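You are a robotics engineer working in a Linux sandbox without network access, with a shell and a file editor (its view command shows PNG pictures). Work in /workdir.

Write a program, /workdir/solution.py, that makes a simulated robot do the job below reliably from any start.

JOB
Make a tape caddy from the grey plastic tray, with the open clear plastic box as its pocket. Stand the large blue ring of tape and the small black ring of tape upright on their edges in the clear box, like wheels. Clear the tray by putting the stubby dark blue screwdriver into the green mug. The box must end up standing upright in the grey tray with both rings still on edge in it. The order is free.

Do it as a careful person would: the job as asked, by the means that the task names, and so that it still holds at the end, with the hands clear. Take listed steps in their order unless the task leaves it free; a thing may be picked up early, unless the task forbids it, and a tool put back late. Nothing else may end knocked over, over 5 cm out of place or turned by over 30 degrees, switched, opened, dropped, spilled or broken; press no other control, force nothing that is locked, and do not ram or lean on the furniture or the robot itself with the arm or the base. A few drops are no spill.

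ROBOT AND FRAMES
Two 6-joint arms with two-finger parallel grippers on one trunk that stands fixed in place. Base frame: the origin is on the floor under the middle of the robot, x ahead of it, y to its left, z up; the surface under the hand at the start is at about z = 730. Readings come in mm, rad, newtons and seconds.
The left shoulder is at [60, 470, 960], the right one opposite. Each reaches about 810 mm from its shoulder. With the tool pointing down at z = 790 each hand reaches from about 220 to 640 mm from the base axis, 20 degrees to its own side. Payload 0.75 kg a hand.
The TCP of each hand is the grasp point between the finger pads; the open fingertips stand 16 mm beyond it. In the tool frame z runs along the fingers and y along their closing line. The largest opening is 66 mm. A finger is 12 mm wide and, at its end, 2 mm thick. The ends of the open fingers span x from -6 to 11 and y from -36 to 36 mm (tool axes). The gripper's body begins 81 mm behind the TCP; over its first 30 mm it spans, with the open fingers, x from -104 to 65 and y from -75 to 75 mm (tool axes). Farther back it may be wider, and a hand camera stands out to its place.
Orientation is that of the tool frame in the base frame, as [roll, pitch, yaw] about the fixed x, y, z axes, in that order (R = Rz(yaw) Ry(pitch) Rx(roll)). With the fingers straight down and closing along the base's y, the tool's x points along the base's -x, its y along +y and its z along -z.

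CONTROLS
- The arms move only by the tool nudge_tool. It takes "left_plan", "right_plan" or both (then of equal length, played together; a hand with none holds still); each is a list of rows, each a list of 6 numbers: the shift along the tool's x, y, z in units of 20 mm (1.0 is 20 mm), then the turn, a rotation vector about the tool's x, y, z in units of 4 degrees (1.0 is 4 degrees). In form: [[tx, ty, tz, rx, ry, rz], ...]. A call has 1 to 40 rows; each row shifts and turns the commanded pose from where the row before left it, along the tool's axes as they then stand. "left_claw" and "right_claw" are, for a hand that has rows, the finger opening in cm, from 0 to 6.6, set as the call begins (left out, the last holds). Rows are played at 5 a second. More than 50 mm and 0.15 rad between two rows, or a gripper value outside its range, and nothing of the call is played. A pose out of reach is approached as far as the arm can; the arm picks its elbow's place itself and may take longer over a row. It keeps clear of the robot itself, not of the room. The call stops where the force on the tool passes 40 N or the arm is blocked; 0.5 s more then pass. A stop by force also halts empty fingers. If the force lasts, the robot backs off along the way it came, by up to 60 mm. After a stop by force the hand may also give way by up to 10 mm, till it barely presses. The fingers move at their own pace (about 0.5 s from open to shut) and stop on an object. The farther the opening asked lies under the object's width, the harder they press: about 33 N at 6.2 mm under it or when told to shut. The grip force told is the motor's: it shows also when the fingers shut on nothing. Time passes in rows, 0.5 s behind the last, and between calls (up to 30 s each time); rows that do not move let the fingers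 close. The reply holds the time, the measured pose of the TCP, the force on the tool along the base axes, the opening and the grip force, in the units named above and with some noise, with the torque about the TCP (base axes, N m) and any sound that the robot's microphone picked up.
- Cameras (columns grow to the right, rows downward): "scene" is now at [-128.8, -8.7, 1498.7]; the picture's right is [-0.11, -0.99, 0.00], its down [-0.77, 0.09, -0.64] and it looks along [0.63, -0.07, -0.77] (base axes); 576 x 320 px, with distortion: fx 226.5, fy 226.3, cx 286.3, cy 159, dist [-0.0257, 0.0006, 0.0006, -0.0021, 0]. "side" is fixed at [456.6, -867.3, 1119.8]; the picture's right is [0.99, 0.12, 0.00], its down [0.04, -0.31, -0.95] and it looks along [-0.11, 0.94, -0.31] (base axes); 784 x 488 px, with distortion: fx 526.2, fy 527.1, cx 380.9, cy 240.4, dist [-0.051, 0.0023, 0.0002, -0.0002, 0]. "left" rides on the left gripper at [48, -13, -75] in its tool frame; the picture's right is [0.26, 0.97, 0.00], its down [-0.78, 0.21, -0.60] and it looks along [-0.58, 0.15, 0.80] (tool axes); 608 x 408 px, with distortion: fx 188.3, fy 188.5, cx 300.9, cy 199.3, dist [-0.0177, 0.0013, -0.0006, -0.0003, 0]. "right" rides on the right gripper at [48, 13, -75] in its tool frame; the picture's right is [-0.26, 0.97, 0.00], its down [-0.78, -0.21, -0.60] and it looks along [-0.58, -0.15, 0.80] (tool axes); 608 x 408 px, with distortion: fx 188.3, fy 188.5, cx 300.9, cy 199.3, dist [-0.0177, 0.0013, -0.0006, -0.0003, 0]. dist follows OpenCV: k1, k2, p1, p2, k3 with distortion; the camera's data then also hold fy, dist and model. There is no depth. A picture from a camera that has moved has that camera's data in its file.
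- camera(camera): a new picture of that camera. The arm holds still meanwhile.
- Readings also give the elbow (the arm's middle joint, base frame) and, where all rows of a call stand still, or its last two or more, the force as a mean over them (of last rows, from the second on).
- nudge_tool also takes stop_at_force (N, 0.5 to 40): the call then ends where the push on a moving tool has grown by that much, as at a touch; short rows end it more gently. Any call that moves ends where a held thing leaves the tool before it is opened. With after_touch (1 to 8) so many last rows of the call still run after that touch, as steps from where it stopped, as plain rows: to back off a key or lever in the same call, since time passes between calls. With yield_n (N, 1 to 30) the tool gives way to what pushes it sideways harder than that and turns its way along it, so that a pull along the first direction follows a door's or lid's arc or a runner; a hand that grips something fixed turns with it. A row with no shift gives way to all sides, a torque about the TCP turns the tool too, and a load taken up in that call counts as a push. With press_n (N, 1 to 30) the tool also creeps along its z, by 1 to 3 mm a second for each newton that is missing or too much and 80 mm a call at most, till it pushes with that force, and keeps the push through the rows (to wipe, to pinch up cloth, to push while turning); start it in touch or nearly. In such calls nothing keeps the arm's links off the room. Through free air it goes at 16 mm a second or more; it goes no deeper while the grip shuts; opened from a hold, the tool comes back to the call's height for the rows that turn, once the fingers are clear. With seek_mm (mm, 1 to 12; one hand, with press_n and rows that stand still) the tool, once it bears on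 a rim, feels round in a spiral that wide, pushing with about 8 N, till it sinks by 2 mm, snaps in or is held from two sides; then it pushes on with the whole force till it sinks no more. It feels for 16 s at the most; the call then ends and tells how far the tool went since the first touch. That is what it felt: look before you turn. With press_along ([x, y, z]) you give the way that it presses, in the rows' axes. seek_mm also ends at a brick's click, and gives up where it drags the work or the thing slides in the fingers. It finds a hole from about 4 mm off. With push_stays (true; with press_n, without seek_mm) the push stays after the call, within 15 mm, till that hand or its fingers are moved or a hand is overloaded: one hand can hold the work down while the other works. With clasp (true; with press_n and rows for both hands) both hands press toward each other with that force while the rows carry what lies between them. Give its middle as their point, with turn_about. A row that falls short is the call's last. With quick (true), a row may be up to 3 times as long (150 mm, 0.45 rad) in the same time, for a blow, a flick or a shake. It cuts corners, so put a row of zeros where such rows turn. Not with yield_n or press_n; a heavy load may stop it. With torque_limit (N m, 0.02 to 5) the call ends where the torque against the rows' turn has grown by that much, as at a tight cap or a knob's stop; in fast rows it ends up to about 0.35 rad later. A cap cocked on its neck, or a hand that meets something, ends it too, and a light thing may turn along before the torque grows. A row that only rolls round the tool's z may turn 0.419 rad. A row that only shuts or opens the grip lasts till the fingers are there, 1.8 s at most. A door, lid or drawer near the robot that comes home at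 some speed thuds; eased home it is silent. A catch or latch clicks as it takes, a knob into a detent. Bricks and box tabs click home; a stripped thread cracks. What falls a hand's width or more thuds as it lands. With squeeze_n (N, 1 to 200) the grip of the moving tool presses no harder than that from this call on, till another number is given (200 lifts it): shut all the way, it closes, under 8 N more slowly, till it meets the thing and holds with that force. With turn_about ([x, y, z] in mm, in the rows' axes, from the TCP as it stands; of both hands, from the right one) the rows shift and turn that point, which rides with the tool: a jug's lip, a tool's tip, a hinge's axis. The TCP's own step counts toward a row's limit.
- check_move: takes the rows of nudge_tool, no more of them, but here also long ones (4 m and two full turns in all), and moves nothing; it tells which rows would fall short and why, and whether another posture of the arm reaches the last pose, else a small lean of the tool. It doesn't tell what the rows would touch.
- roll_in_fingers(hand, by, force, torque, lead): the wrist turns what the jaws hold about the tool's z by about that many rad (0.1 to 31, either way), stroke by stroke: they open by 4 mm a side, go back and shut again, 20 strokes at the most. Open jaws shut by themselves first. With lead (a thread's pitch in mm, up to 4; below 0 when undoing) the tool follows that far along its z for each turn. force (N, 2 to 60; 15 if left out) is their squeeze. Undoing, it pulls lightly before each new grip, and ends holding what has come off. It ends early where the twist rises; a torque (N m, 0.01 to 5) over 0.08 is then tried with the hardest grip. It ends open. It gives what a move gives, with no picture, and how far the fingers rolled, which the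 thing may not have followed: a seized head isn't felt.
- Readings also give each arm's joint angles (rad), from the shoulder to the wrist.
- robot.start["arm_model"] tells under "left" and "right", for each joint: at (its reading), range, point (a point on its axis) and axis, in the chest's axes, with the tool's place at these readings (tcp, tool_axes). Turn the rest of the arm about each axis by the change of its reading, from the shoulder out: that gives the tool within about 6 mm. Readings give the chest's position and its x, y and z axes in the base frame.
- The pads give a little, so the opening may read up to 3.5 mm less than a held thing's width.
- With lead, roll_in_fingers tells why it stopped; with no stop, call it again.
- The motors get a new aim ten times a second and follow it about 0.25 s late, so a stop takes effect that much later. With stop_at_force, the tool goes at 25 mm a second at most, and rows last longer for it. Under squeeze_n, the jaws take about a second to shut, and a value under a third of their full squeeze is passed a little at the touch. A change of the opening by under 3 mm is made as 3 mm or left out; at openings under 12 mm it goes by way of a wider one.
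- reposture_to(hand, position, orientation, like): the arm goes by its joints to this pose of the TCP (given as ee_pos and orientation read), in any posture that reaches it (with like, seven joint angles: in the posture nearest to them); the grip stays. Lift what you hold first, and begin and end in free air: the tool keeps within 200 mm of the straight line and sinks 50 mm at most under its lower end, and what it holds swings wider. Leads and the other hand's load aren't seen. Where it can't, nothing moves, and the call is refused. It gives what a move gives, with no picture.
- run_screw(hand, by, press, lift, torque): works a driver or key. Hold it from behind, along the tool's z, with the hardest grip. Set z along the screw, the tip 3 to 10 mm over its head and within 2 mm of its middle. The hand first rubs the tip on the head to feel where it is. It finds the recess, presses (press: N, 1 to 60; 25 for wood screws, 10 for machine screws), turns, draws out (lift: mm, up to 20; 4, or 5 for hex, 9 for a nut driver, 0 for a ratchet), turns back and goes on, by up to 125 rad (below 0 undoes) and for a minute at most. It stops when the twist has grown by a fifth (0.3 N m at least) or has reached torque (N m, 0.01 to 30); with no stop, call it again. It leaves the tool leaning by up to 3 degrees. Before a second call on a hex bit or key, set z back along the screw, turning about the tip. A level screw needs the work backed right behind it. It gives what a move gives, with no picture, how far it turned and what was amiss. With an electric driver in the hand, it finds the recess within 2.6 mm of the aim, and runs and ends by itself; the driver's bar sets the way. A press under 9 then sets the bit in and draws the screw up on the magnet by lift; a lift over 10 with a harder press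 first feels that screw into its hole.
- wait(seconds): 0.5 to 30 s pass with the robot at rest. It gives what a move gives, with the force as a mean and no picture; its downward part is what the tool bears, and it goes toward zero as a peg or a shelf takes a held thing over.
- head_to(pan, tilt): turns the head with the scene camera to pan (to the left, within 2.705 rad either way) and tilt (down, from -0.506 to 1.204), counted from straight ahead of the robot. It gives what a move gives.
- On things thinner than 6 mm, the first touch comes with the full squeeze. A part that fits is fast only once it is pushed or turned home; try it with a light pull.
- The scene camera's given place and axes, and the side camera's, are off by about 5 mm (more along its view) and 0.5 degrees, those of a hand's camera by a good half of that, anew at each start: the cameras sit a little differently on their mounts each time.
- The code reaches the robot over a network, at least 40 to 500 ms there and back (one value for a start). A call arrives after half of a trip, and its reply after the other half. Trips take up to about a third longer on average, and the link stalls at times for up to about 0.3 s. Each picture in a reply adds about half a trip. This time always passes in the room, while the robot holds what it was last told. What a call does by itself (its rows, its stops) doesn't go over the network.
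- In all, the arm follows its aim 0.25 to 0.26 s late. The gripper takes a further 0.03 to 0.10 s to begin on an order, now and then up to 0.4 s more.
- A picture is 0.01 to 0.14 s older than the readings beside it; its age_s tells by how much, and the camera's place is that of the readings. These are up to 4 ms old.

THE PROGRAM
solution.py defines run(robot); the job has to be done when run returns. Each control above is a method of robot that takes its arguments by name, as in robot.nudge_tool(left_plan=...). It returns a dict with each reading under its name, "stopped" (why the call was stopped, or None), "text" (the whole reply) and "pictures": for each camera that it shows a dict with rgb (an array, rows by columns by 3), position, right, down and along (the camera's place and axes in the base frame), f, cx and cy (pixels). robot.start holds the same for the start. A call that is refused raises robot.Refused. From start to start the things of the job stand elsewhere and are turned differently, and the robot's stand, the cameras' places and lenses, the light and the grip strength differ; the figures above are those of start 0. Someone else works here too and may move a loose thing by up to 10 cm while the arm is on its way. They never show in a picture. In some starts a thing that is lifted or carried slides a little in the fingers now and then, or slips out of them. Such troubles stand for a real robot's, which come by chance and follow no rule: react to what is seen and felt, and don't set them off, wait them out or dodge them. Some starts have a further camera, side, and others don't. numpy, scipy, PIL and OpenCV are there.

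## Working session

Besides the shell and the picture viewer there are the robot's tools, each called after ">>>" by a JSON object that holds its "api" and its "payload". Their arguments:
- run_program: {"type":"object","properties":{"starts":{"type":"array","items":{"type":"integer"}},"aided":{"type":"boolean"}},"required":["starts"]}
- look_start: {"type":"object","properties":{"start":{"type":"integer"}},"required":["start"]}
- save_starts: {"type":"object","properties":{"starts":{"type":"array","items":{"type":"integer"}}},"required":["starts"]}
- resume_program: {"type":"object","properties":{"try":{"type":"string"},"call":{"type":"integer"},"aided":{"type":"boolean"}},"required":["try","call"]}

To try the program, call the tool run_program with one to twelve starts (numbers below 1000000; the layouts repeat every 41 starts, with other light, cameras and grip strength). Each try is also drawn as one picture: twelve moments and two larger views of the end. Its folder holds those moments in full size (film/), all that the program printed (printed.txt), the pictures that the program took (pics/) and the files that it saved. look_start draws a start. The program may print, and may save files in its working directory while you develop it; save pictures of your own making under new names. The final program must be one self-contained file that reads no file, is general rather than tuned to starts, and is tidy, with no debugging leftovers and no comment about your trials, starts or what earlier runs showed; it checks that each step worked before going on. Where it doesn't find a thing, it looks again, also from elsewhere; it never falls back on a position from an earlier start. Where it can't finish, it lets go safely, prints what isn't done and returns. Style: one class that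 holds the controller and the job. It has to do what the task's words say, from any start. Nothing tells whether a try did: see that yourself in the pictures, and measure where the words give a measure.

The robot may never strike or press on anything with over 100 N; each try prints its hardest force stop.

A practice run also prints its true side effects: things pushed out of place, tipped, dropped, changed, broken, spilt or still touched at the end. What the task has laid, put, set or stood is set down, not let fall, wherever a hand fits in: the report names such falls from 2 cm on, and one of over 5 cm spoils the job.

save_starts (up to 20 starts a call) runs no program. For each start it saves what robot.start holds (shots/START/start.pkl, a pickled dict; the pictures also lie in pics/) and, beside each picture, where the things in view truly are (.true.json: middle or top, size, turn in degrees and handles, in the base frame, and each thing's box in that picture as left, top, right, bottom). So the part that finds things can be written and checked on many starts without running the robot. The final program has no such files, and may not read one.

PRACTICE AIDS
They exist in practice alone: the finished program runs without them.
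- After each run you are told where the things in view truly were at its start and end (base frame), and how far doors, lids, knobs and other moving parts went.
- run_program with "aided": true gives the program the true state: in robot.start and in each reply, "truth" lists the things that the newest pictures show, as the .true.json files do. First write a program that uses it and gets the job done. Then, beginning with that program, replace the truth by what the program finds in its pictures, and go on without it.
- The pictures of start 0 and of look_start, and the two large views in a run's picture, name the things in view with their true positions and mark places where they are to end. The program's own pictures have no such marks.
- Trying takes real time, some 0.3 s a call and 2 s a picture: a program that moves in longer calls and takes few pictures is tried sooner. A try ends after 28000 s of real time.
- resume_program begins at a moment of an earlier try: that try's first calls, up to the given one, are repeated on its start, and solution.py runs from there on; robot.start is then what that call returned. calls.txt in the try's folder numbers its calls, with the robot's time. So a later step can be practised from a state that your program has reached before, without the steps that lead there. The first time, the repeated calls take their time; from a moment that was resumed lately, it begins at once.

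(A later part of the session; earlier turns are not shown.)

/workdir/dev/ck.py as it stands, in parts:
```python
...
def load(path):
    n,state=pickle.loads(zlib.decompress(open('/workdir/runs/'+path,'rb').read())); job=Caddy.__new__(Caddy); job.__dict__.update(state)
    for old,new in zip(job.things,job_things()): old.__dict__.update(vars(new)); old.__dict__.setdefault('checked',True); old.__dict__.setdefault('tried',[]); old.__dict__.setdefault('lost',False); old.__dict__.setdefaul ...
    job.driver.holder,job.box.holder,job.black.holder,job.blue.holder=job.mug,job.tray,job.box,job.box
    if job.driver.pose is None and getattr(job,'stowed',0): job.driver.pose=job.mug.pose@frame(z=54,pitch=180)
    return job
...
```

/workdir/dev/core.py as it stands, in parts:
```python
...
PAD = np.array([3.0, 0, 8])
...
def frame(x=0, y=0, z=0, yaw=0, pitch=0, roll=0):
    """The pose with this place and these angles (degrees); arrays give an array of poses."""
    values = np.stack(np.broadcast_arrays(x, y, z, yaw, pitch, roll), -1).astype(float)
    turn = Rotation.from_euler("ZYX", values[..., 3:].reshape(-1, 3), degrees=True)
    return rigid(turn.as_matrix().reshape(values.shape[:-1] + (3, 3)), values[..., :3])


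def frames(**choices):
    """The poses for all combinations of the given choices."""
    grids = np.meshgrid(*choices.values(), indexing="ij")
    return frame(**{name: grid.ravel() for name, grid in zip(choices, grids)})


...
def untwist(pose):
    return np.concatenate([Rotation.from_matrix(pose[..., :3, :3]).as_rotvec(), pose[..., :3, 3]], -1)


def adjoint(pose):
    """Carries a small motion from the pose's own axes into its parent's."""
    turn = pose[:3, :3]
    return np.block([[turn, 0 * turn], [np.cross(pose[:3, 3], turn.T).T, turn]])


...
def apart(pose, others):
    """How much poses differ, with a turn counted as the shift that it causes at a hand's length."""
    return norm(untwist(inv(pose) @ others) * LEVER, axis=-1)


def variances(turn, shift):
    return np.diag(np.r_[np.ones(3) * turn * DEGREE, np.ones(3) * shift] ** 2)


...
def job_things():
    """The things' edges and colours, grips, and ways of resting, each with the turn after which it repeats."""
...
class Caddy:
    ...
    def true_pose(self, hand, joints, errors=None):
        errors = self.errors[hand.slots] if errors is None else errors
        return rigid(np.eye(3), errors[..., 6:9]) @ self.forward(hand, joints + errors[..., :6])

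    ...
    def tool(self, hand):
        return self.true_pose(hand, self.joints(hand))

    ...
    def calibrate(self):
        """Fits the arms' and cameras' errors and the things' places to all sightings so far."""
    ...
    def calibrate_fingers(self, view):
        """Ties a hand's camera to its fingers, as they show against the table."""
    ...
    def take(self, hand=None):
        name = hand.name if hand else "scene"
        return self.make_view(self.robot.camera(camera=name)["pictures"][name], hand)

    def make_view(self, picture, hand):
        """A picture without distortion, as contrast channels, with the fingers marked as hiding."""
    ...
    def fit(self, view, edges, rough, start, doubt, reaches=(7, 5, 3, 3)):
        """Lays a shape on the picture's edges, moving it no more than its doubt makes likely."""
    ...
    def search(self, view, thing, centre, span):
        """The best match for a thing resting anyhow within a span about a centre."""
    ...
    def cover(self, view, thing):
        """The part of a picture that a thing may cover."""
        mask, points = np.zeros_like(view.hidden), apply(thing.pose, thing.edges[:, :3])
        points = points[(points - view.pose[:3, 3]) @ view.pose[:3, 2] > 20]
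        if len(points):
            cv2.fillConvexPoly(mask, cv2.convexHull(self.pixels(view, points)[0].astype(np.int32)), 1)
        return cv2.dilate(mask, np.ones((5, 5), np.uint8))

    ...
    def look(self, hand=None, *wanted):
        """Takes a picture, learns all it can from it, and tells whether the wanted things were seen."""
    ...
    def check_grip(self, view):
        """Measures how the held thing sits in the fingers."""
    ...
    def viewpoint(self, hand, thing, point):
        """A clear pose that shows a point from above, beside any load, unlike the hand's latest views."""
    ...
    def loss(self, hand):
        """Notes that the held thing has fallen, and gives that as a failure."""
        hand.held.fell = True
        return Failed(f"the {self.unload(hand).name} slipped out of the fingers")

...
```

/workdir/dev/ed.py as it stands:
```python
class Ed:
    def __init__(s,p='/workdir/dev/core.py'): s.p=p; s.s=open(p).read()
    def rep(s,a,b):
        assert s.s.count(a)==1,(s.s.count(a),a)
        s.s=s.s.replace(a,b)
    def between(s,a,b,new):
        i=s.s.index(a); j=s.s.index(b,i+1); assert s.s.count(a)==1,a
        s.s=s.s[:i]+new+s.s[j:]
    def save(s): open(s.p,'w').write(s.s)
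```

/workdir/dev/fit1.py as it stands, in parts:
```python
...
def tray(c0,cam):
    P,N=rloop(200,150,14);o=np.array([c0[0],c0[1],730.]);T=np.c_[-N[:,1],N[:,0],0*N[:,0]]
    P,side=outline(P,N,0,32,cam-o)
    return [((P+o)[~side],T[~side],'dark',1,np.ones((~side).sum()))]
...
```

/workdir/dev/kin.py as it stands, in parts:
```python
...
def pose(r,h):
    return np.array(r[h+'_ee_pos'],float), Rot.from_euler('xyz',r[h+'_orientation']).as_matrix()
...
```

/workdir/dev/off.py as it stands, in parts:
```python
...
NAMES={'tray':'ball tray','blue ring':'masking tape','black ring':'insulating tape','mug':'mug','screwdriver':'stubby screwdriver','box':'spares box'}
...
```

View /workdir/dev/m.png

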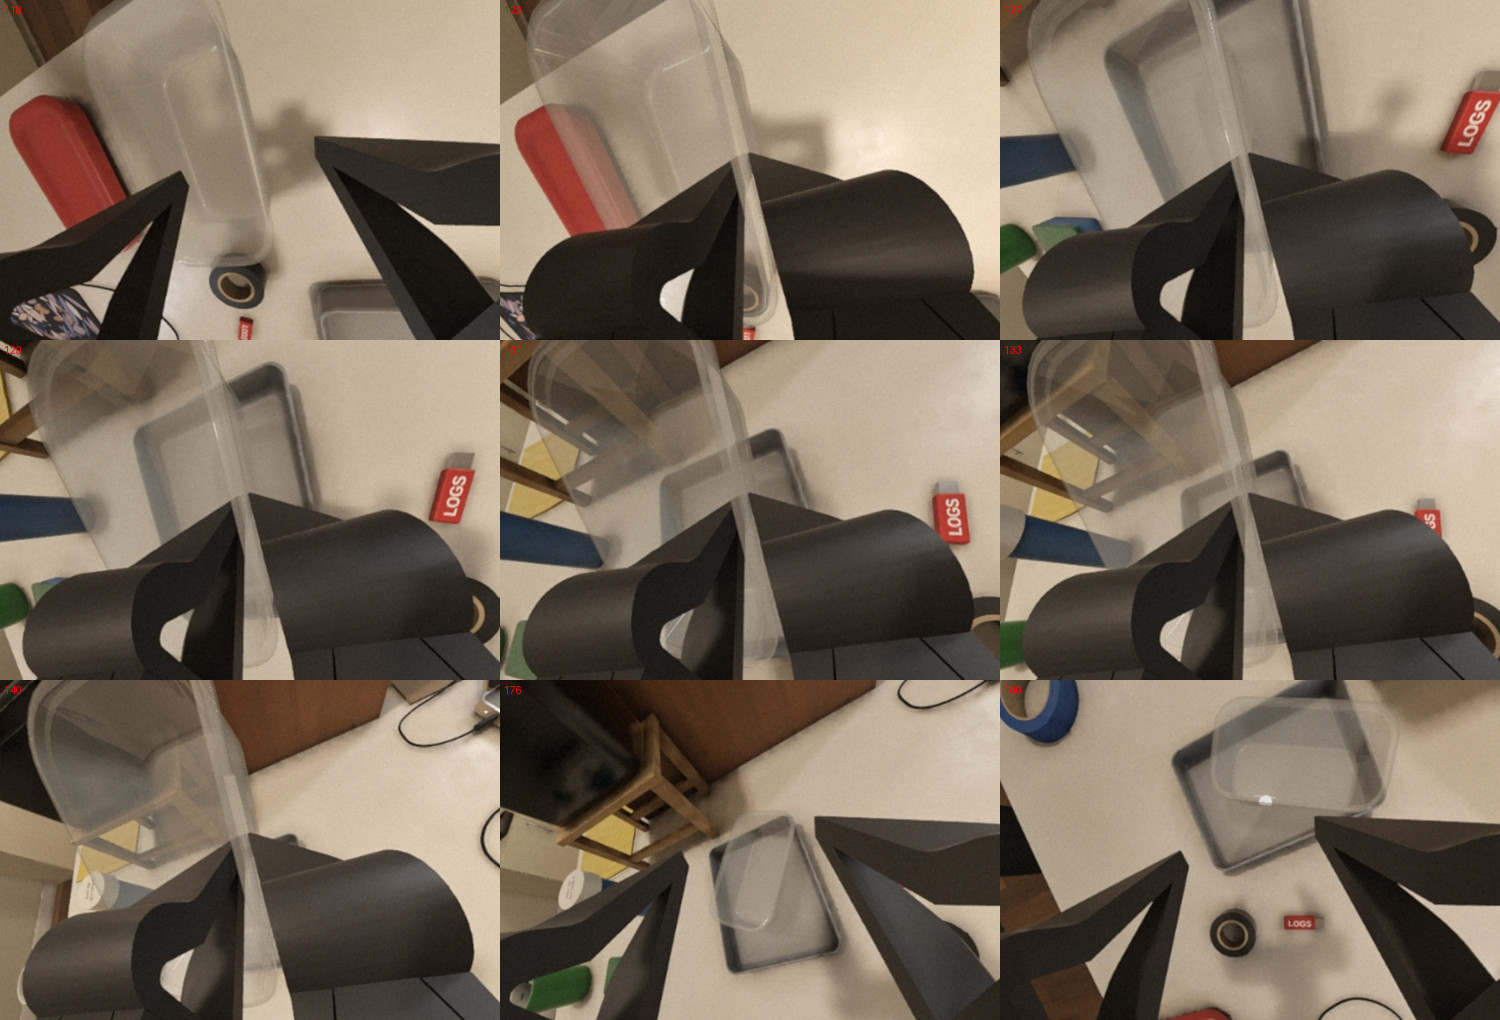

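```bash
cd /workdir/dev; cat off.py; cat ../runs/045_start231/pics/123_right.json | tr -d ' \n' | cut -c1-500; echo; ls ../runs/045_start231/pics | head -30 | tr '\n' ' '; ls ../shots | tr '\n' ' '; python3 - <<'E'
import glob,re,numpy as np
# statistics of held-box checks in logged runs
Q=[];big=[]
for d in sorted(glob.glob('/workdir/runs/0[34]*')):
    try: t=open(d+'/log.txt').read()
    except: continue
    th=None
    for l in t.split('\n'):
        m=re.search(r'PLAN (\w+)',l)
        if m: th=m[1]
        m=re.search(r'HELD (\S+)/(\S+) n(\d+) rot\[(.*?)\] sh\[(.*?)\]',l)
        if m:
            r=np.array(m[4].split(),float); s=np.array(m[5].split(),float)
            Q.append((th,float(m[1]),int(m[3]),np.linalg.norm(r),np.linalg.norm(s),d.split('/')[-1],l.split()[0],r,s))
for th in ('box','screwdriver','black','blue'):
    q=[x for x in Q if x[0]==th]; a=np.array([x[1:5] for x in q])
    print(th,len(q),'quality pct',np.percentile(a[:,0],[1,5,25,50]).round(2),'wide',(a[:,1]>1).sum(),'rot>8',(a[:,2]>8).sum(),'sh>8',(a[:,3]>8).sum())
for x in Q:
    if x[0]=='box' and (x[3]>7 or x[4]>8): print(x[5],x[6],x[1],x[2],x[7],x[8])
E
```

```text
import sys,pickle,time,importlib,numpy as np,cv2,json,glob
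np.set_printoptions(linewidth=200,suppress=True,precision=2)
from types import SimpleNamespace as NS
NAMES={'tray':'ball tray','blue ring':'masking tape','black ring':'insulating tape','mug':'mug','screwdriver':'stubby screwdriver','box':'spares box'}
def truthxy(tr):
    out={}
    for t in tr:
        for k,n in NAMES.items():
            if t['name']==n and (('top' in t)==(k=='tray')):
                c=np.array(t.get('centre',t.get('top')),float);y=t.get('yaw',0)
                if k=='mug': c[:2]-=19*np.array([np.cos(np.radians(y)),np.sin(np.radians(y))])
                if k=='tray': y+=90
                out[k]=(c,y,t.get('tilt',0))
    return out
def err(thing,pose,T):
    if thing.name not in T: return np.full(3,np.nan)
    c,y,_=T[thing.name]
    if thing.name in('tray','box'): a=(np.degrees(np.arctan2(pose[1,0],pose[0,0]))-y+90)%180-90
    elif thing.name=='screwdriver': a=(np.degrees(np.arctan2(pose[1,2],pose[0,2]))-y)%360-180
    else: a=0
    return np.r_[pose[:2,3]-c[:2],a]
def overlay(job,view,picture,items,S=1):
    im=cv2.undistort(picture['rgb'],view.lens,np.array(picture['dist']))
    im[(view.hidden>0)]//=2
    im=cv2.resize(im,None,fx=S,fy=S,interpolation=cv2.INTER_CUBIC)
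    for edges,pose,col in items:
        l=job.trace(view,edges,pose[None])
        for u in l.place[l.shown]: cv2.circle(im,tuple(np.round(((u+.5)*S-.5)*16).astype(int)),14,col,-1,cv2.LINE_AA,4)
    return im
def mosaic(ims,nc,path='m.png'):
    ims=list(ims);h=max(i.shape[0] for i in ims);w=max(i.shape[1] for i in ims)
    ims=[np.pad(i,((0,h-i.shape[0]),(0,w-i.shape[1]),(0,0))) for i in ims]
    while len(ims)%nc: ims.append(np.zeros_like(ims[0]))
    cv2.imwrite(path,np.vstack([np.hstack(ims[i:i+nc]) for i in range(0,len(ims),nc)])[...,::-1])
{"position":[335.1,-261.2,892.6],"right":[0.2195,0.9256,-0.3084],"down":[0.9071,-0.0771,0.4138],"along":[0.3592,-0.3706,-0.8565],"f":188.3,"cx":300.9,"cy":199.3,"fy":188.5,"dist":[-0.0177,0.0013,-0.0006,-0.0003,0],"model":"radial","age_s":0.047}

000_left.json 000_left.png 000_right.json 000_right.png 000_scene.json 000_scene.png 000_side.json 000_side.png 007_scene.json 007_scene.png 010_left.json 010_left.png 013_left.json 013_left.png 017_right.json 017_right.png 020_right.json 020_right.png 024_right.json 024_right.png 026_right.json 026_right.png 030_right.json 030_right.png 033_right.json 033_right.png 036_scene.json 036_scene.png 040_left.json 040_left.png 0 1 10 11 12 13 14 15 16 17 18 19 2 20 21 22 23 24 25 26 27 28 29 3 30 4 5 6 7 8 9 box 263 quality pct [0.51 0.54 0.62 0.65] wide 89 rot>8 12 sh>8 17
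screwdriver 553 quality pct [0.56 0.66 0.73 0.79] wide 66 rot>8 30 sh>8 6
black 387 quality pct [0.82 0.91 0.98 1.  ] wide 11 rot>8 7 sh>8 13
blue 517 quality pct [0.69 0.76 0.86 0.92] wide 36 rot>8 9 sh>8 7
033_start98 85 0.58 43 [ 5.2 -3.1 -1.5] [5.1 0.  7.2]
034_start106 92 0.57 43 [  3.1 -11.3  -0. ] [-3.6 -1.5 12.1]
034_start106 94 0.62 43 [-1.  15.6  2. ] [-0.4  0.  -2.3]
034_start106 96 0.54 43 [  2.4 -13.   -0.3] [-1.7 -0.4  0.4]
034_start106 98 0.59 43 [-1.5  8.   0.4] [ 2.6  1.3 -6.9]
034_start128 44 0.66 43 [-1.8  6.4  2.3] [-5.9 -0.1 -4. ]
034_start128 63 0.69 43 [-2.7  9.8  2.1] [-3.3  0.2 -5. ]
034_start128 99 0.69 43 [ 2.7 -4.2 -3.1] [8.4 0.5 4.4]
034_start128 119 0.58 43 [-0.1 12.9 -1.1] [ 1.9 -0.2 -1.9]
034_start128 154 0.71 43 [-0.  19.2  0.4] [-3.6 -0.6 -3. ]
034_start128 193 0.65 43 [ 0.5 18.2  0.1] [-2.8 -0.3 -3.3]
034_start128 233 0.69 43 [ 0.6 13.7 -1.4] [ 3.9  0.7 -0.3]
035_start129 101 0.61 43 [ 3.5 -1.7  0. ] [ 3.2 -1.   7.6]
035_start139 113 0.55 43 [-1.4 -3.3 -1.9] [ 9.4 -0.2 -2.4]
039_start74 97 0.58 43 [  2.6 -11.5  -2.2] [ 6.3 -0.8  5.6]
040_start67 89 0.58 43 [ 5.6 -5.3 -1.4] [11.5 -0.2  8.6]
040_start69 86 0.63 43 [ 2.9 -2.2  0.1] [ 2.6 -0.1  7.8]
040_start69 110 0.52 43 [-2.2 -8.6 -2.1] [-0.9  0.2 13.3]
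041_start112 92 0.51 43 [ 2.7 -3.5  0.9] [10.8 -3.3 -0.9]
041_start42 132 0.59 43 [ 2.3 -3.5 -0.9] [5.8 0.1 8.5]
041_start44 91 0.56 43 [ 3.  -4.3 -0.1] [ 9.2 -1.9 -2.4]
041_start80 127 0.64 43 [ 0.4  9.5 -2. ] [-0.2  1.3 -2.3]
041_start80 129 0.62 43 [-0.2 -6.9  1.6] [ 8.8 -0.4 -0.1]
042_start156 120 0.58 43 [ 1.9  0.1 -2. ] [ 9.9  0.2 -3.4]
042_start160 96 0.61 43 [ 2.  -0.5 -1.2] [ 2.5 -0.6  8.2]
042_start161 91 0.66 43 [-0.2 -5.6  0.8] [7.9 0.2 2.1]
042_start162 89 0.57 43 [ 3.5 -5.1  0.3] [-3.5 -0.7  8.9]
```

```bash
cd /workdir/dev; cat rp.py ck.py | head -60; python3 - <<'E'
import pickle
L=pickle.load(open('/workdir/runs/042_start160/log.pkl','rb'))
print([t for t in L[96][2]['truth'] if 'box' in t['name']])
E
du -sh /workdir/runs; df -h /workdir | tail -1
```

```text
# usage: rp.py RUN lo hi name [split call]
import pickle,numpy as np,sys
L=pickle.load(open('/workdir/runs/%s/log.pkl'%sys.argv[1],'rb')); calls=[]
for n in range(int(sys.argv[2]),int(sys.argv[3])+1):
    if L[n][0]=='camera': continue
    k=L[n][1]
    if sys.argv[5:] and n==int(sys.argv[5]): calls+=[('nudge_tool',{'right_plan':k['right_plan'][i:i+2]}) for i in range(0,len(k['right_plan']),2)]
    else: calls.append((L[n][0],k))
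open('/workdir/solution.py','w').write('''
CALLS=%r
def run(robot):
    def see(q):
        r=robot.camera(camera='right')
        print(q['right_ee_pos'],q['right_width'],[(t['centre'],t['yaw'],t['tilt']) for t in r['truth'] if t['name']==%r])
    see(robot.start)
    for name,k in CALLS: see(getattr(robot,name)(**k))
'''%(calls,sys.argv[4]))
import sys,pickle,zlib
sys.path.insert(0,'/workdir/dev')
from core import *
np.set_printoptions(linewidth=200,suppress=True,precision=1)
def load(path):
    n,state=pickle.loads(zlib.decompress(open('/workdir/runs/'+path,'rb').read())); job=Caddy.__new__(Caddy); job.__dict__.update(state)
    for old,new in zip(job.things,job_things()): old.__dict__.update(vars(new)); old.__dict__.setdefault('checked',True); old.__dict__.setdefault('tried',[]); old.__dict__.setdefault('lost',False); old.__dict__.setdefault('bumps',0); old.__dict__.setdefault('propped',False)
    job.driver.holder,job.box.holder,job.black.holder,job.blue.holder=job.mug,job.tray,job.box,job.box
    if job.driver.pose is None and getattr(job,'stowed',0): job.driver.pose=job.mug.pose@frame(z=54,pitch=180)
    return job
def desc(T): return '%s az%.0f tilt%.0f xz%.1f'%(T[:3,3],np.degrees(np.arctan2(T[1,2],T[0,2])),np.degrees(np.arccos(np.clip(-T[2,2],-1,1))),T[2,0])
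def mapimg(job,path='m.png'): cv2.imwrite(path,cv2.applyColorMap(np.clip((job.heights()-TABLE)*2,0,255).astype(np.uint8)[::-1,::-1].repeat(3,0).repeat(3,1),cv2.COLORMAP_TURBO))
[{'name': 'spares box', 'top': [604.0, -151.0, 783.0], 'size': [130.0, 58.0], 'yaw': -180.0}, {'name': 'spares box', 'centre': [603.0, -150.0, 809.0], 'size': [162.0, 90.0, 61.0], 'yaw': -180.0, 'tilt': 2, 'foot_top_z': [776.0, 842.0]}]
9.9G	/workdir/runs
/dev/vda        252G   12G   70G  15% /
```

```bash
cd /workdir/dev; cat > hb.py <<'E'
# extract held-thing views from logged runs
import glob,re,pickle,zlib,sys,json
from ck import *
from off import NAMES
from PIL import Image
out=[]
for d in sorted(glob.glob('/workdir/runs/03[3-9]*')+glob.glob('/workdir/runs/04*')):
    try: t=open(d+'/log.txt').read(); L=pickle.load(open(d+'/log.pkl','rb'))
    except Exception: continue
    cks=sorted(glob.glob(d+'/ck*.pkl'))
    for p in re.split(r'\n(?= *\d+ STEP)',t):
        m=re.search(r'(\d+) PLAN (box|screwdriver|black ring|blue ring) (\w+) (\w+) hold (\d)',p); f=re.search(r'(\d+) +fingers 0',p)
        looks=[int(x) for x in re.findall(r'(\d+) look [rl] .*HELD',p)]
        if not(m and f and looks) or m[2]!='box' or not L[looks[0]][2].get('truth'): continue
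        later=[c for c in cks if int(c[-7:-4])>looks[-1]] or cks[-1:]
        job=load(later[0][14:]); hand=[h for h in job.hands if h.name==m[3]][0]; n=int(f[1])
        tr=lambda n:[x for x in L[n][2].get('truth') or [] if x['name']=='spares box' and 'centre' in x]
        before=[tr(k)[0] for k in range(int(m[1]),n) if tr(k)]
        if not before or before[-1].get('tilt',0)>3: continue
        b=before[-1]; job.reading=L[n][2]; tool=job.tool(hand)
        G=inv(frame(*b['centre'][:2],b['centre'][2]-30.5,b['yaw'])@job.box.symmetry)@tool
        grips=job.box.holds[0].grips; dd=np.array([apart(g,grips) for g in G]); grip=grips[np.unravel_index(dd.argmin(),dd.shape)[1]]
        V=[dict(n=k,picture=L[k][2]['pictures'][hand.name],width=L[k][2][hand.name+'_width'],truth=(tr(k) or [None])[0]) for k in looks]
        out.append(dict(run=d[14:],hand=hand,errors=job.errors,cov=job.covariance,whites=job.whites,grip=grip,views=V))
print(len(out),sum(len(o['views']) for o in out))
pickle.dump(out,open('/workdir/data/heldbox.pkl','wb'))
E
time python3 hb.py
```

```text
Traceback (most recent call last):
  File "/workdir/dev/hb.py", line 23, in <module>
    V=[dict(n=k,picture=L[k][2]['pictures'][hand.name],width=L[k][2][hand.name+'_width'],truth=(tr(k) or [None])[0]) for k in looks]
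                                                             ~~~~~~~^^^^^^^^^^^^^^^^^^^^
KeyError: 'right_width'

real	0m1.560s
user	0m0.946s
sys	0m0.219s
```

```bash
cd /workdir/dev; sed -i "s/width=L\[k\]\[2\]\[hand.name+'_width'\]/width=L[k-1][2][hand.name+'_width']/" hb.py; time python3 hb.py; cat > hb2.py <<'E'
import pickle,sys,glob,json,importlib
from PIL import Image
from numpy.linalg import inv,norm
import numpy as np,cv2,copy
np.set_printoptions(linewidth=200,suppress=True,precision=1)
def cases(core):
    D=pickle.load(open('/workdir/data/heldbox.pkl','rb'))
    for o in D:
        job=core.Caddy.__new__(core.Caddy); job.things=core.job_things(); job.box=job.things[-1]
        job.errors,job.covariance,job.whites=o['errors'],o['cov'],o['whites']; hand=copy.copy(o['hand'])
        hand.held,hand.grip,hand.hold=job.box,o['grip'],job.box.holds[0]; hand.first_grip=o['grip']
        yield job,hand,o
def view(job,hand,v):
    p=dict(v['picture'])
    if p['rgb'].ndim<3: p['rgb']=cv2.imdecode(p['rgb'],1)
    job.reading={hand.name+'_width':v['width']}
    return job.make_view(p,hand)
def error(pose,t):
    c=pose[:3,3]+pose[:3,2]*30.5-t['centre']; tilt=np.degrees(np.arccos(pose[2,2]))
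    return np.r_[c,(np.degrees(np.arctan2(pose[1,0],pose[0,0]))-t['yaw']+90)%180-90,tilt-t.get('tilt',0)]
if __name__=='__main__':
    core=importlib.import_module(sys.argv[1]); E=[];N=[];K=[]
    for job,hand,o in cases(core):
        for i,v in enumerate(o['views']):
            w=view(job,hand,v); tool=job.true_pose(hand,w.joints); job.check_grip(w)
            if v['truth']: E.append(error(job.box.pose,v['truth'])); N.append(error(tool@inv(o['grip']),v['truth'])); K.append((o['run'],v['n'],i))
    E,N=np.array(E),np.array(N); pickle.dump((E,N,K),open('/workdir/data/hb_%s.pkl'%sys.argv[1],'wb'))
    for name,X in (('fit',E),('nominal',N)):
        print(name,len(X),'pos pct',np.percentile(norm(X[:,:3],axis=1),[50,90,97,100]),'yaw',np.percentile(abs(X[:,3]),[50,90,97,100]),'tilt',np.percentile(abs(X[:,4]),[50,90,97,100]))
    for e,n,k in zip(E,N,K):
        if max(norm(e[:3]),norm(n[:3]))>11 or max(abs(e[4]),abs(n[4]))>9: print(k,'fit',e.round(),'nom',n.round())
E
time python3 hb2.py core
```

```text
102 246
fit 246 pos pct [ 4.8  8.7 11.3 16.9] yaw [0.9 2.8 4.3 5.6] tilt [1.  2.9 4.9 8.5]
nominal 246 pos pct [ 4.6  7.8 10.2 14.6] yaw [1.3 2.4 3.  4.2] tilt [ 1.2  2.7 12.6 18.8]
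('034_start106', 94, 2) fit [ 9. -0.  7.  3. -3.] nom [1. 2. 2. 2. 0.]
('034_start125', 96, 0) fit [16.  4.  3.  1.  1.] nom [12.  2.  0.  2. -2.]
('034_start125', 99, 1) fit [11.  6.  2.  0.  1.] nom [13.  7.  2. -3.  1.]
('034_start128', 67, 7) fit [-4. -0.  1. -1. -1.] nom [-4. -4. -4.  2. 14.]
('034_start128', 122, 7) fit [-4. -1.  0.  1. -0.] nom [ 2. -5. -4.  3. 19.]
('034_start128', 154, 2) fit [-3. -0.  3. -2.  3.] nom [ -6.  -2.   3.   2. -14.]
('034_start128', 156, 3) fit [ 2. -0.  6. -0.  1.] nom [ -6.  -1.   3.   2. -13.]
('034_start128', 158, 4) fit [ 1. -1.  7. -0.  1.] nom [ -7.  -1.   3.   2. -12.]
('034_start128', 161, 5) fit [-2.  1.  1.  1.  1.] nom [ 3. -5.  1.  2. 17.]
('034_start128', 193, 2) fit [-3. -1.  3. -2.  3.] nom [ -5.  -2.   0.   3. -13.]
('034_start128', 195, 3) fit [-4. -0.  3. -2.  2.] nom [ -6.  -1.   1.   2. -12.]
('034_start128', 197, 4) fit [-4. -0.  4. -3.  3.] nom [ -6.  -2.   1.   2. -11.]
('034_start128', 201, 5) fit [-2. -1.  1. -3. -0.] nom [-1. -6. -1.  3. 15.]
('034_start128', 233, 2) fit [ 3. -3.  5. -1.  0.] nom [ -5.  -4.   2.   2. -12.]
('034_start128', 235, 3) fit [-2. -2.  3. -1.  2.] nom [ -5.  -3.   3.   2. -12.]
('034_start128', 237, 4) fit [-2. -2.  3. -2.  2.] nom [ -5.  -3.   3.   2. -11.]
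('034_start128', 240, 5) fit [ 1. -1.  1. -1.  0.] nom [ 3. -6.  0.  2. 14.]
('036_start146', 98, 1) fit [15.  6. -5.  4.  3.] nom [3. 3. 2. 1. 0.]
('039_start71', 278, 1) fit [ 5. -9. -4.  3. -3.] nom [-1. -5.  1.  0. -2.]
('039_start72', 92, 1) fit [-6.  9. -6.  3.  5.] nom [-1.  4. -1.  2. -0.]
('041_start43', 88, 0) fit [10.  3.  1. -0.  1.] nom [11.  3.  2.  1. -2.]
('041_start43', 91, 1) fit [10.  4.  3. -1. -0.] nom [10.  4.  3.  1.  1.]
('041_start79', 92, 0) fit [ 9.  2. -2.  0.  1.] nom [11.  2.  2.  3. -2.]
('042_start161', 94, 1) fit [10.  6.  4. -0.  1.] nom [ 9.  5.  0.  2. -1.]
('042_start161', 96, 2) fit [12.  5.  4.  0. -1.] nom [8. 5. 0. 2. 0.]
real	0m21.228s
user	0m10.301s
sys	0m2.741s

real	1m13.015s
user	1m11.108s
sys	0m0.741s
```

```bash
cd /workdir/dev; cat > hb3.py <<'E'
import pickle,json,core,numpy as np,cv2
from core import *
from PIL import Image
from types import SimpleNamespace as NS
np.set_printoptions(linewidth=200,suppress=True,precision=2)
start=pickle.load(open('/workdir/shots/0/start.pkl','rb'))
def pic(n):
    f='/workdir/runs/045_start231/pics/%s_right'%n; p=json.load(open(f+'.json')); p['rgb']=np.array(Image.open(f+'.png').convert('RGB')); return p
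job=Caddy(NS(start=start)); h=job.right; job.reading={'right_width':66.}
w=job.make_view(pic('017'),h); print(job.calibrate_fingers(w)); job.calibrate()
job.reading={'right_width':3.}; w=job.make_view(pic('123'),h); tool=job.true_pose(h,w.joints); R=[]
for g in job.box.holds[0].grips:
    lever=adjoint(g@frame(*PAD)); m=job.fit(w,job.box.edges,1.0,tool@inv(g),lever@variances(np.array([2,2,2]),np.array([3,1.5,3]))@lever.T,(10,6,4,3)); R.append(m.quality)
print(np.array(R).reshape(3,12)); g=job.box.holds[0].grips[np.argmax(R)]
D=[o for o in pickle.load(open('/workdir/data/heldbox.pkl','rb')) if o['run']!='231']
V=[]
for n in ('123','127','129','131','133','136','138','140'):
    p=pic(n); T=job.true_pose(h,job.make_view(p,h).joints)@inv(g)
    V.append(dict(n=int(n),picture=p,width=3.,truth=dict(centre=T[:3,3]+30.5*T[:3,2],yaw=np.degrees(np.arctan2(T[1,0],T[0,0])),tilt=np.degrees(np.arccos(T[2,2])))))
D.append(dict(run='231',hand=h,errors=job.errors,cov=job.covariance,whites=job.whites,grip=g,views=V)); pickle.dump(D,open('/workdir/data/heldbox.pkl','wb'))
E
python3 hb3.py; cat > hb4.py <<'E'
# for each view: all fits started from the nominal grip
import core,pickle
from core import *
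from hb2 import cases,view,error
out=[]
for job,hand,o in cases(core):
    for v in o['views']:
        if not v['truth']: continue
        w=view(job,hand,v); tool=job.true_pose(hand,w.joints); g=o['grip']; lever=adjoint(g@frame(*PAD))
        doubt=lever@variances(np.array([4,8,4]),np.array([5,1.5,5]))@lever.T
        S=np.vstack([frames(x=[0]),frames(x=[-7,0,7],z=[0,8],pitch=[-40,-25,-12,0,12,25,40])])
        M=[job.fit(w,job.box.edges,1.0,s,doubt,(16,10,6,4,3)) for s in tool@frame(*PAD)@S@inv(g@frame(*PAD))]
        M+=[job.fit(w,job.box.edges,1.0,tool@inv(g),doubt/k,r) for k,r in ((1,(7,5,3,3)),(4,(7,5,3,3)),(4,(10,6,4,3)))]
        out.append((o['run'],v['n'],np.array([np.r_[m.quality,m.score,error(m.pose,v['truth']),untwist(inv(g@frame(*PAD))@inv(m.pose)@tool@frame(*PAD))] if m.quality else np.zeros(13) for m in M])))
pickle.dump(out,open('/workdir/data/hb4.pkl','wb'))
E
time python3 hb4.py; python3 - <<'E'
import pickle,numpy as np
from numpy.linalg import norm
np.set_printoptions(linewidth=200,suppress=True,precision=2)
O=pickle.load(open('/workdir/data/hb4.pkl','rb'))
calm=[a for r,n,a in O if r!='034_start128']
for k in (0,-3,-2,-1):
    X=np.array([a[k] for a in calm]); print('null',k,'q',np.percentile(X[:,0],[1,5,50]),'pos',np.percentile(norm(X[:,2:5],axis=1),[50,90,97,100]),'tilt',np.percentile(abs(X[:,6]),[50,90,97,100]))
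for r,n,a in O:
    b=a[1:43][np.argmax(a[1:43,1])]; gain=b[0]-max(a[0,0],a[-3,0],a[-2,0])
    if r=='231' or (abs(b[8])>.15 and gain>0.0) or (r=='034_start128' and abs(a[-2,6])>6): print(r[-8:],n,'null',a[[0,-3,-2],0],'best %.2f'%b[0],'pitch %.0f'%np.degrees(b[8]),'err',b[2:7].round())
E
```

```text
True
[[0.09 0.15 0.22 0.23 0.24 0.12 0.32 0.35 0.3  0.42 0.43 0.4 ]
 [0.09 0.24 0.09 0.42 0.3  0.21 0.35 0.45 0.18 0.71 0.38 0.34]
 [0.18 0.21 0.08 0.23 0.3  0.29 0.2  0.4  0.37 0.36 0.35 0.29]]
null 0 q [0.34 0.45 0.65] pos [ 4.89  8.24 10.09 16.9 ] tilt [0.75 2.06 3.51 7.7 ]
null -3 q [0.31 0.43 0.64] pos [ 5.05  8.11 10.15 15.2 ] tilt [0.85 1.92 2.98 5.91]
null -2 q [0.28 0.42 0.63] pos [ 4.73  7.95  9.95 16.08] tilt [0.84 1.93 2.61 4.71]
null -1 q [0.33 0.43 0.64] pos [ 4.71  7.71 10.04 16.03] tilt [0.84 1.89 2.46 4.56]
start128 67 null [0.31 0.32 0.33] best 0.71 pitch -12 err [-1.  3.  1.  1.  2.]
start128 119 null [0.37 0.29 0.26] best 0.46 pitch -26 err [-5.  1. -2. -0.  6.]
start128 122 null [0.21 0.23 0.21] best 0.62 pitch -22 err [-2. -0. -0.  1.  1.]
start128 154 null [0.4  0.33 0.33] best 0.69 pitch -19 err [-3. -1.  4. -2.  3.]
start128 156 null [0.25 0.23 0.24] best 0.60 pitch -15 err [ 1. -1.  5.  4. -2.]
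start128 158 null [0.37 0.37 0.33] best 0.74 pitch -19 err [-3.  0.  4. -2.  3.]
start128 161 null [0.34 0.23 0.26] best 0.68 pitch -15 err [-0.  1.  2.  1.  2.]
start128 193 null [0.41 0.32 0.31] best 0.66 pitch -18 err [-3. -1.  3. -2.  3.]
start128 195 null [0.23 0.21 0.21] best 0.68 pitch -18 err [-4. -1.  3. -2.  2.]
start128 197 null [0.32 0.27 0.26] best 0.71 pitch -18 err [-4. -0.  3. -3.  3.]
start128 201 null [0.31 0.24 0.21] best 0.71 pitch -18 err [-2. -2.  1. -3. -0.]
start128 233 null [0.39 0.44 0.43] best 0.71 pitch -14 err [ 3. -3.  6.  0. -0.]
start128 235 null [0.35 0.29 0.31] best 0.69 pitch -15 err [-8. -2.  3. -0.  1.]
start128 237 null [0.49 0.37 0.41] best 0.72 pitch -17 err [-3. -2.  3. -2.  3.]
start128 240 null [0.41 0.26 0.22] best 0.69 pitch -11 err [0. 3. 1. 2. 3.]
_start74 97 null [0.45 0.54 0.53] best 0.58 pitch 9 err [-2. -0. -3.  4.  5.]
_start68 91 null [0.52 0.56 0.57] best 0.59 pitch 22 err [ 4. -4. -2.  8. 19.]
231 123 null [0.78 0.77 0.7 ] best 0.78 pitch -2 err [ 2. -0. -2. -2. -3.]
231 127 null [0.57 0.49 0.58] best 0.57 pitch 3 err [ 4.  1. -1.  1.  2.]
231 129 null [0.6  0.59 0.6 ] best 0.60 pitch 0 err [ 2. -1.  1. -2. -0.]
231 131 null [0.41 0.35 0.34] best 0.47 pitch 39 err [ -7.   2. -13.   7. -34.]
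231 133 null [0.53 0.47 0.47] best 0.56 pitch 10 err [  7.   1.   2.   3. -10.]
231 136 null [0.38 0.43 0.45] best 0.55 pitch 11 err [  7.   1.   4.   2. -11.]
231 138 null [0.51 0.39 0.38] best 0.59 pitch 4 err [ 3.  1. -2. -2. -4.]
231 140 null [0.5  0.44 0.46] best 0.58 pitch 8 err [ 5.  1.  1.  1. -8.]
real	3m5.605s
user	3m3.286s
sys	0m0.996s
```

```bash
cd /workdir/dev; cp core.py core_old.py; python3 - <<'E'
from ed import Ed
e=Ed('core.py')
e.between('''    def check_grip(self, view):''','''    def viewpoint(self''','''    def fit_held(self, view, slides):
        """The best match for the held thing, starting from each of these slides between the pads."""
        thing, pads = view.hand.held, view.hand.grip @ frame(*PAD)
        doubt = adjoint(pads) @ variances(np.array([4, 8, 4]), np.array([5, 1.5, 5])) @ adjoint(pads).T
        starts = self.true_pose(view.hand, view.joints) @ frame(*PAD) @ slides @ inv(pads)
        return max((self.fit(view, thing.edges, thing.rough, start, doubt, (16, 10, 6, 4, 3)) for start in starts),
                   key=lambda match: match.score)

    def check_grip(self, view):
        """Measures how the held thing sits in the fingers; the clear box needs stronger evidence than the rest."""
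        hand, thing = view.hand, view.hand.held
        margin, least = (0.2, thing.sure) if thing is self.box else (0, thing.sure - 0.12)
        tool, best = self.true_pose(hand, view.joints), self.fit_held(view, frames(x=[0]))
        if best.quality < thing.sure + 0.05:
            slid = self.fit_held(view, frames(x=[-7, 0, 7], z=[0, 8], pitch=[-40, -25, -12, 0, 12, 25, 40]))
            best = slid if slid.score > best.score + margin else best
        if best.quality > least:
            hand.grip = inv(best.pose) @ tool
        elif view.width < 1:
            raise self.loss(hand)
        thing.pose = tool @ inv(hand.grip)
        if thing is not self.box:
            view.covered = view.covered | self.cover(view, thing)

''')
e.save()
E
sed -i "s/        if max(norm(e\[:3\]),norm(n\[:3\]))>11 or max(abs(e\[4\]),abs(n\[4\]))>9:/        if norm(e[:3])>12 or abs(e[4])>6:/" hb2.py
(python3 hb2.py core_old > /tmp/a.txt &  python3 hb2.py core > /tmp/b.txt; wait); cat /tmp/a.txt; echo; cat /tmp/b.txt
python3 - <<'E'
import pickle,numpy as np
D=pickle.load(open('/workdir/data/heldbox.pkl','rb')); print('widths',np.percentile([v['width'] for o in D for v in o['views']],[0,1,50,100]))
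E
```

```text
fit 254 pos pct [ 4.8  9.4 13.1 25.6] yaw [ 0.9  3.   4.8 32. ] tilt [ 1.   3.3  6.8 25. ]
nominal 254 pos pct [ 4.5  7.8 10.2 14.6] yaw [1.2 2.4 3.  4.2] tilt [ 1.2  2.7 12.5 18.8]
('033_start98', 88, 1) fit [ 6.  2. -2.  4. -7.] nom [-0. -0.  3.  1. -2.]
('034_start125', 96, 0) fit [16.  4.  3.  1.  1.] nom [12.  2.  0.  2. -2.]
('034_start125', 99, 1) fit [11.  6.  2.  0.  1.] nom [13.  7.  2. -3.  1.]
('036_start146', 98, 1) fit [15.  6. -5.  4.  3.] nom [3. 3. 2. 1. 0.]
('036_start149', 87, 1) fit [10.  5.  2.  3.  8.] nom [ 4.  5.  0.  1. -0.]
('039_start72', 92, 1) fit [-6.  9. -6.  3.  5.] nom [-1.  4. -1.  2. -0.]
('039_start74', 97, 1) fit [ 0. -0. -1.  4.  7.] nom [-2. -3.  3.  1. -1.]
('039_start74', 99, 2) fit [ 5. -2.  3.  3. -9.] nom [-2. -3.  2.  1.  1.]
('042_start159', 98, 1) fit [10. -2.  1. -6.  7.] nom [ 3. -3. -3.  1.  1.]
('042_start161', 94, 1) fit [10.  6.  4. -0.  1.] nom [ 9.  5.  0.  2. -1.]
('042_start161', 96, 2) fit [12.  5.  4.  0. -1.] nom [8. 5. 0. 2. 0.]
('231', 127, 1) fit [ 1.  4. -5.  1.  7.] nom [0. 0. 0. 0. 0.]
('231', 129, 2) fit [  2.   4.  -9.   2. -13.] nom [0. 0. 0. 0. 0.]
('231', 131, 3) fit [-12.   5. -22.   5. -19.] nom [0. 0. 0. 0. 0.]
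('231', 133, 4) fit [-12.   5. -22.   4. -19.] nom [0. 0. 0. 0. 0.]
('231', 136, 5) fit [-18.   6.  -8.  15.   7.] nom [0. 0. 0. 0. 0.]
('231', 138, 6) fit [-15.   6.  -5.  13.   4.] nom [0. 0. 0. 0. 0.]
('231', 140, 7) fit [-14.   7.   2.  32.  25.] nom [0. 0. 0. 0. 0.]

fit 254 pos pct [ 4.7  8.1  9.9 16.9] yaw [0.8 2.3 3.5 5.8] tilt [ 1.   2.5  4.3 12.5]
nominal 254 pos pct [ 4.5  7.8 10.2 14.6] yaw [1.2 2.4 3.  4.2] tilt [ 1.2  2.7 12.5 18.8]
('034_start125', 96, 0) fit [16.  4.  3.  1.  1.] nom [12.  2.  0.  2. -2.]
('034_start125', 99, 1) fit [11.  6.  2.  0.  1.] nom [13.  7.  2. -3.  1.]
('034_start128', 63, 6) fit [-4.  3.  1.  2. -8.] nom [-6. -1. -1.  1. -1.]
('034_start128', 67, 7) fit [-7. -1. -2.  2.  8.] nom [-4. -4. -4.  2. 14.]
('034_start128', 119, 6) fit [ -7.   3.  -0.   2. -13.] nom [-7. -1. -2.  2. -6.]
('034_start128', 122, 7) fit [-2. -7. -2.  3. 12.] nom [ 2. -5. -4.  3. 19.]
widths [2.5 2.5 3.4 4.2]
```

```bash
cd /workdir/runs; python3 - <<'E'
from PIL import Image, ImageDraw
import glob
d='045_start231'; fs=[f for f in sorted(glob.glob(d+'/pics/*_right.png')) if int(f.split('/')[-1][:3])>=218]
print([f.split('/')[-1][:3] for f in fs[:40]])
sel=[fs[i] for i in (1,4,5,7,12,18,24,28)]
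M=Image.new('RGB',(380*4,260*2))
for i,f in enumerate(sel):
    im=Image.open(f).convert('RGB').crop((110,0,490,260)); ImageDraw.Draw(im).text((4,4),f.split('/')[-1],fill='red')
    M.paste(im,(380*(i%4),260*(i//4)))
M.save('/workdir/dev/m.png')
E
```

```text
['218', '229', '231', '233', '241', '244', '246', '248', '253', '258', '260', '263', '265', '269', '271', '273', '276', '278', '280', '284', '287', '295', '297', '302', '310', '313', '315', '320', '330', '332', '334', '337', '346', '349', '351', '353', '355', '364', '366', '369']
```

View /workdir/dev/m.png

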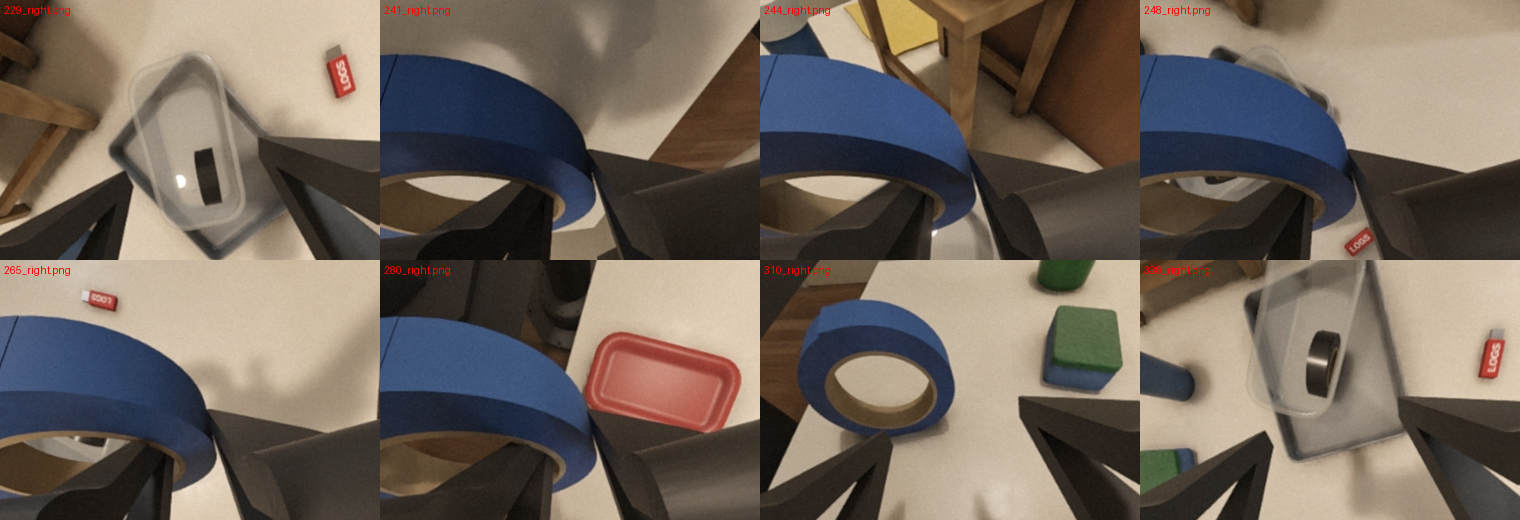

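```bash
cd /workdir/dev; cat > hb5.py <<'E'
import pickle,json,glob,core,numpy as np,cv2,sys
from core import *
from PIL import Image
from types import SimpleNamespace as NS
from off import overlay,mosaic
np.set_printoptions(linewidth=200,suppress=True,precision=1)
start=pickle.load(open('/workdir/shots/0/start.pkl','rb'))
def pic(f):
    p=json.load(open(f[:-4]+'.json')); p['rgb']=np.array(Image.open(f).convert('RGB')); return p
class R:
    def __init__(s): s.start=start
    def camera(s,camera): return {'pictures':{camera:s.p}}
r=R(); job=Caddy(r); ims=[]
for f in sorted(glob.glob('/workdir/runs/045_start231/pics/*.png')):
    n=int(f.split('/')[-1][:3]); cam=f.split('_')[-1][:-4]
    if not(0<n<=60 or 176<=n<=186 or n==229 or 244<=n<=332): continue
    hand={'right':job.right,'left':job.left,'scene':None}[cam]; r.p=pic(f)
    held=241<=n<=302; job.reading={'right_width':15. if held else 66.,'left_width':66.}
    if n==176: job.box.pose=job.tray.pose@frame(z=4); job.box.mark=None; job.box.tried=[1]; job.driver.carried=True
    if n==229: job.black.pose=job.box.pose@frame(z=35,yaw=90,pitch=90); job.black.mark=None
    if n==244:
        job.right.held=job.blue; job.blue.carried=True; w=job.take(hand); T=job.true_pose(hand,w.joints)
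        job.right.grip=max(job.blue.holds[1].grips,key=lambda g:job.fit(w,job.blue.edges,.5,T@inv(g),variances(4,4),(16,10,6,4,3)).score)
    if n==310: job.right.held=None
    if n==256: job.box.propped=job.box.lost=True
    ok=job.look(hand,*(job.things if n==7 else [job.box] if n>=176 else []))
    if n>=229: print(n,cam[0],ok,job.box.pose[:3,3],'yaw %.0f'%np.degrees(np.arctan2(job.box.pose[1,0],job.box.pose[0,0])),'tilt %.0f'%np.degrees(np.arccos(job.box.pose[2,2])),job.box.checked,job.box.propped,flush=True)
E
time timeout 560 python3 hb5.py
```

```text
229 r True [ 639.1 -201.6  734.1] yaw -30 tilt 0 True False
244 r False [ 639.1 -201.6  734.1] yaw -30 tilt 0 True False
246 r False [ 639.1 -201.6  734.1] yaw -30 tilt 0 True False
248 r False [ 639.1 -201.6  734.1] yaw -30 tilt 0 True False
253 r False [ 639.1 -201.6  734.1] yaw -30 tilt 0 True False
256 s False [ 639.1 -201.7  734.1] yaw -30 tilt 0 True True
258 r False [ 639.1 -201.7  734.1] yaw -30 tilt 0 True True
260 r False [ 639.1 -201.7  734.1] yaw -30 tilt 0 True True
263 r False [ 639.1 -201.7  734.1] yaw -30 tilt 0 True True
265 r False [ 639.1 -201.7  734.1] yaw -30 tilt 0 True True
269 r False [ 639.1 -201.7  734.1] yaw -30 tilt 0 True True
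271 r False [ 639.2 -201.7  734.1] yaw -30 tilt 0 True True
273 r False [ 639.2 -201.7  734.1] yaw -30 tilt 0 True True
276 r False [ 639.2 -201.7  734.1] yaw -30 tilt 0 True True
278 r False [ 639.2 -201.7  734.1] yaw -30 tilt 0 True True
280 r False [ 639.2 -201.7  734.1] yaw -30 tilt 0 True True
284 r False [ 639.2 -201.7  734.1] yaw -30 tilt 0 True True
287 r False [ 639.2 -201.7  734.1] yaw -30 tilt 0 True True
291 l False [ 639.2 -201.7  734.1] yaw -30 tilt 0 True True
293 l False [ 639.2 -201.7  734.1] yaw -30 tilt 0 False True
295 r False [ 639.2 -201.7  734.1] yaw -30 tilt 0 False True
297 r False [ 639.2 -201.7  734.1] yaw -30 tilt 0 False True
302 r False [ 639.2 -201.7  734.1] yaw -30 tilt 0 False True
310 r False [ 639.2 -201.7  734.1] yaw -30 tilt 0 False True
313 r True [ 639.1 -201.8  734.2] yaw -30 tilt 0 True False
315 r False [ 639.1 -201.8  734.2] yaw -30 tilt 0 True False
320 r False [ 639.  -201.8  734.2] yaw -30 tilt 0 True False
330 r True [ 646.3 -178.1  734. ] yaw -28 tilt 0 True False
332 r True [ 645.9 -178.3  734. ] yaw -28 tilt 0 True False
real	2m40.222s
user	4m53.308s
sys	0m3.606s
```

```bash
cd /workdir/dev; sed -i "s/    if n>=229: print(.*/    if n>=229: print(n,ok,job.black.pose[:3,3],'tilt %.0f'%np.degrees(np.arccos(job.black.pose[2,2])),job.black.checked,job.black.lost,job.in_place(job.black),job.in_place(job.box),np.round(job.beyond(job.box,job.black.pose[:3,3])),flush=True)/; s/    if n==256: job.box.propped=job.box.lost=True/    if n==256: job.box.lost=True/" hb5.py; time timeout 560 python3 hb5.py | awk '{k=$0; sub(/^[0-9]+ [A-Za-z]+ /,"",k); if (k!=p) print; p=k}'
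```

```text
229 True [ 603.1 -196.2  768.9] tilt 90 True False True True -27.0
256 False [ 603.1 -196.4  768.9] tilt 90 True False True True -27.0
271 False [ 603.4 -197.   768.7] tilt 90 True False True True -26.0
278 False [ 603.4 -197.   768.7] tilt 90 False True True True -26.0
313 True [ 603.4 -196.6  768.7] tilt 90 True False True True -27.0
315 False [ 603.7 -196.7  768.6] tilt 90 True False True True -27.0
320 False [ 603.8 -196.6  768.7] tilt 90 True False True True -27.0
330 True [ 604.1 -196.5  768.7] tilt 90 False True True True -4.0
332 True [ 615.1 -190.5  769. ] tilt 90 True False True True -15.0
real	0m54.424s
user	1m35.249s
sys	0m1.505s
```

```bash
cd /workdir/runs; python3 - <<'E'
from PIL import Image, ImageDraw
import glob
d='045_start231'; sel=[glob.glob(f'{d}/pics/{n}_*.png')[0] for n in (246,253,258,260,263,291,293,313)]
M=Image.new('RGB',(380*4,240*2))
for i,f in enumerate(sel):
    im=Image.open(f).convert('RGB').crop((110,0,490,240)); ImageDraw.Draw(im).text((4,4),f.split('/')[-1],fill='red')
    M.paste(im,(380*(i%4),240*(i//4)))
M.save('/workdir/dev/m.png')
E
```

```text
(no output)
```

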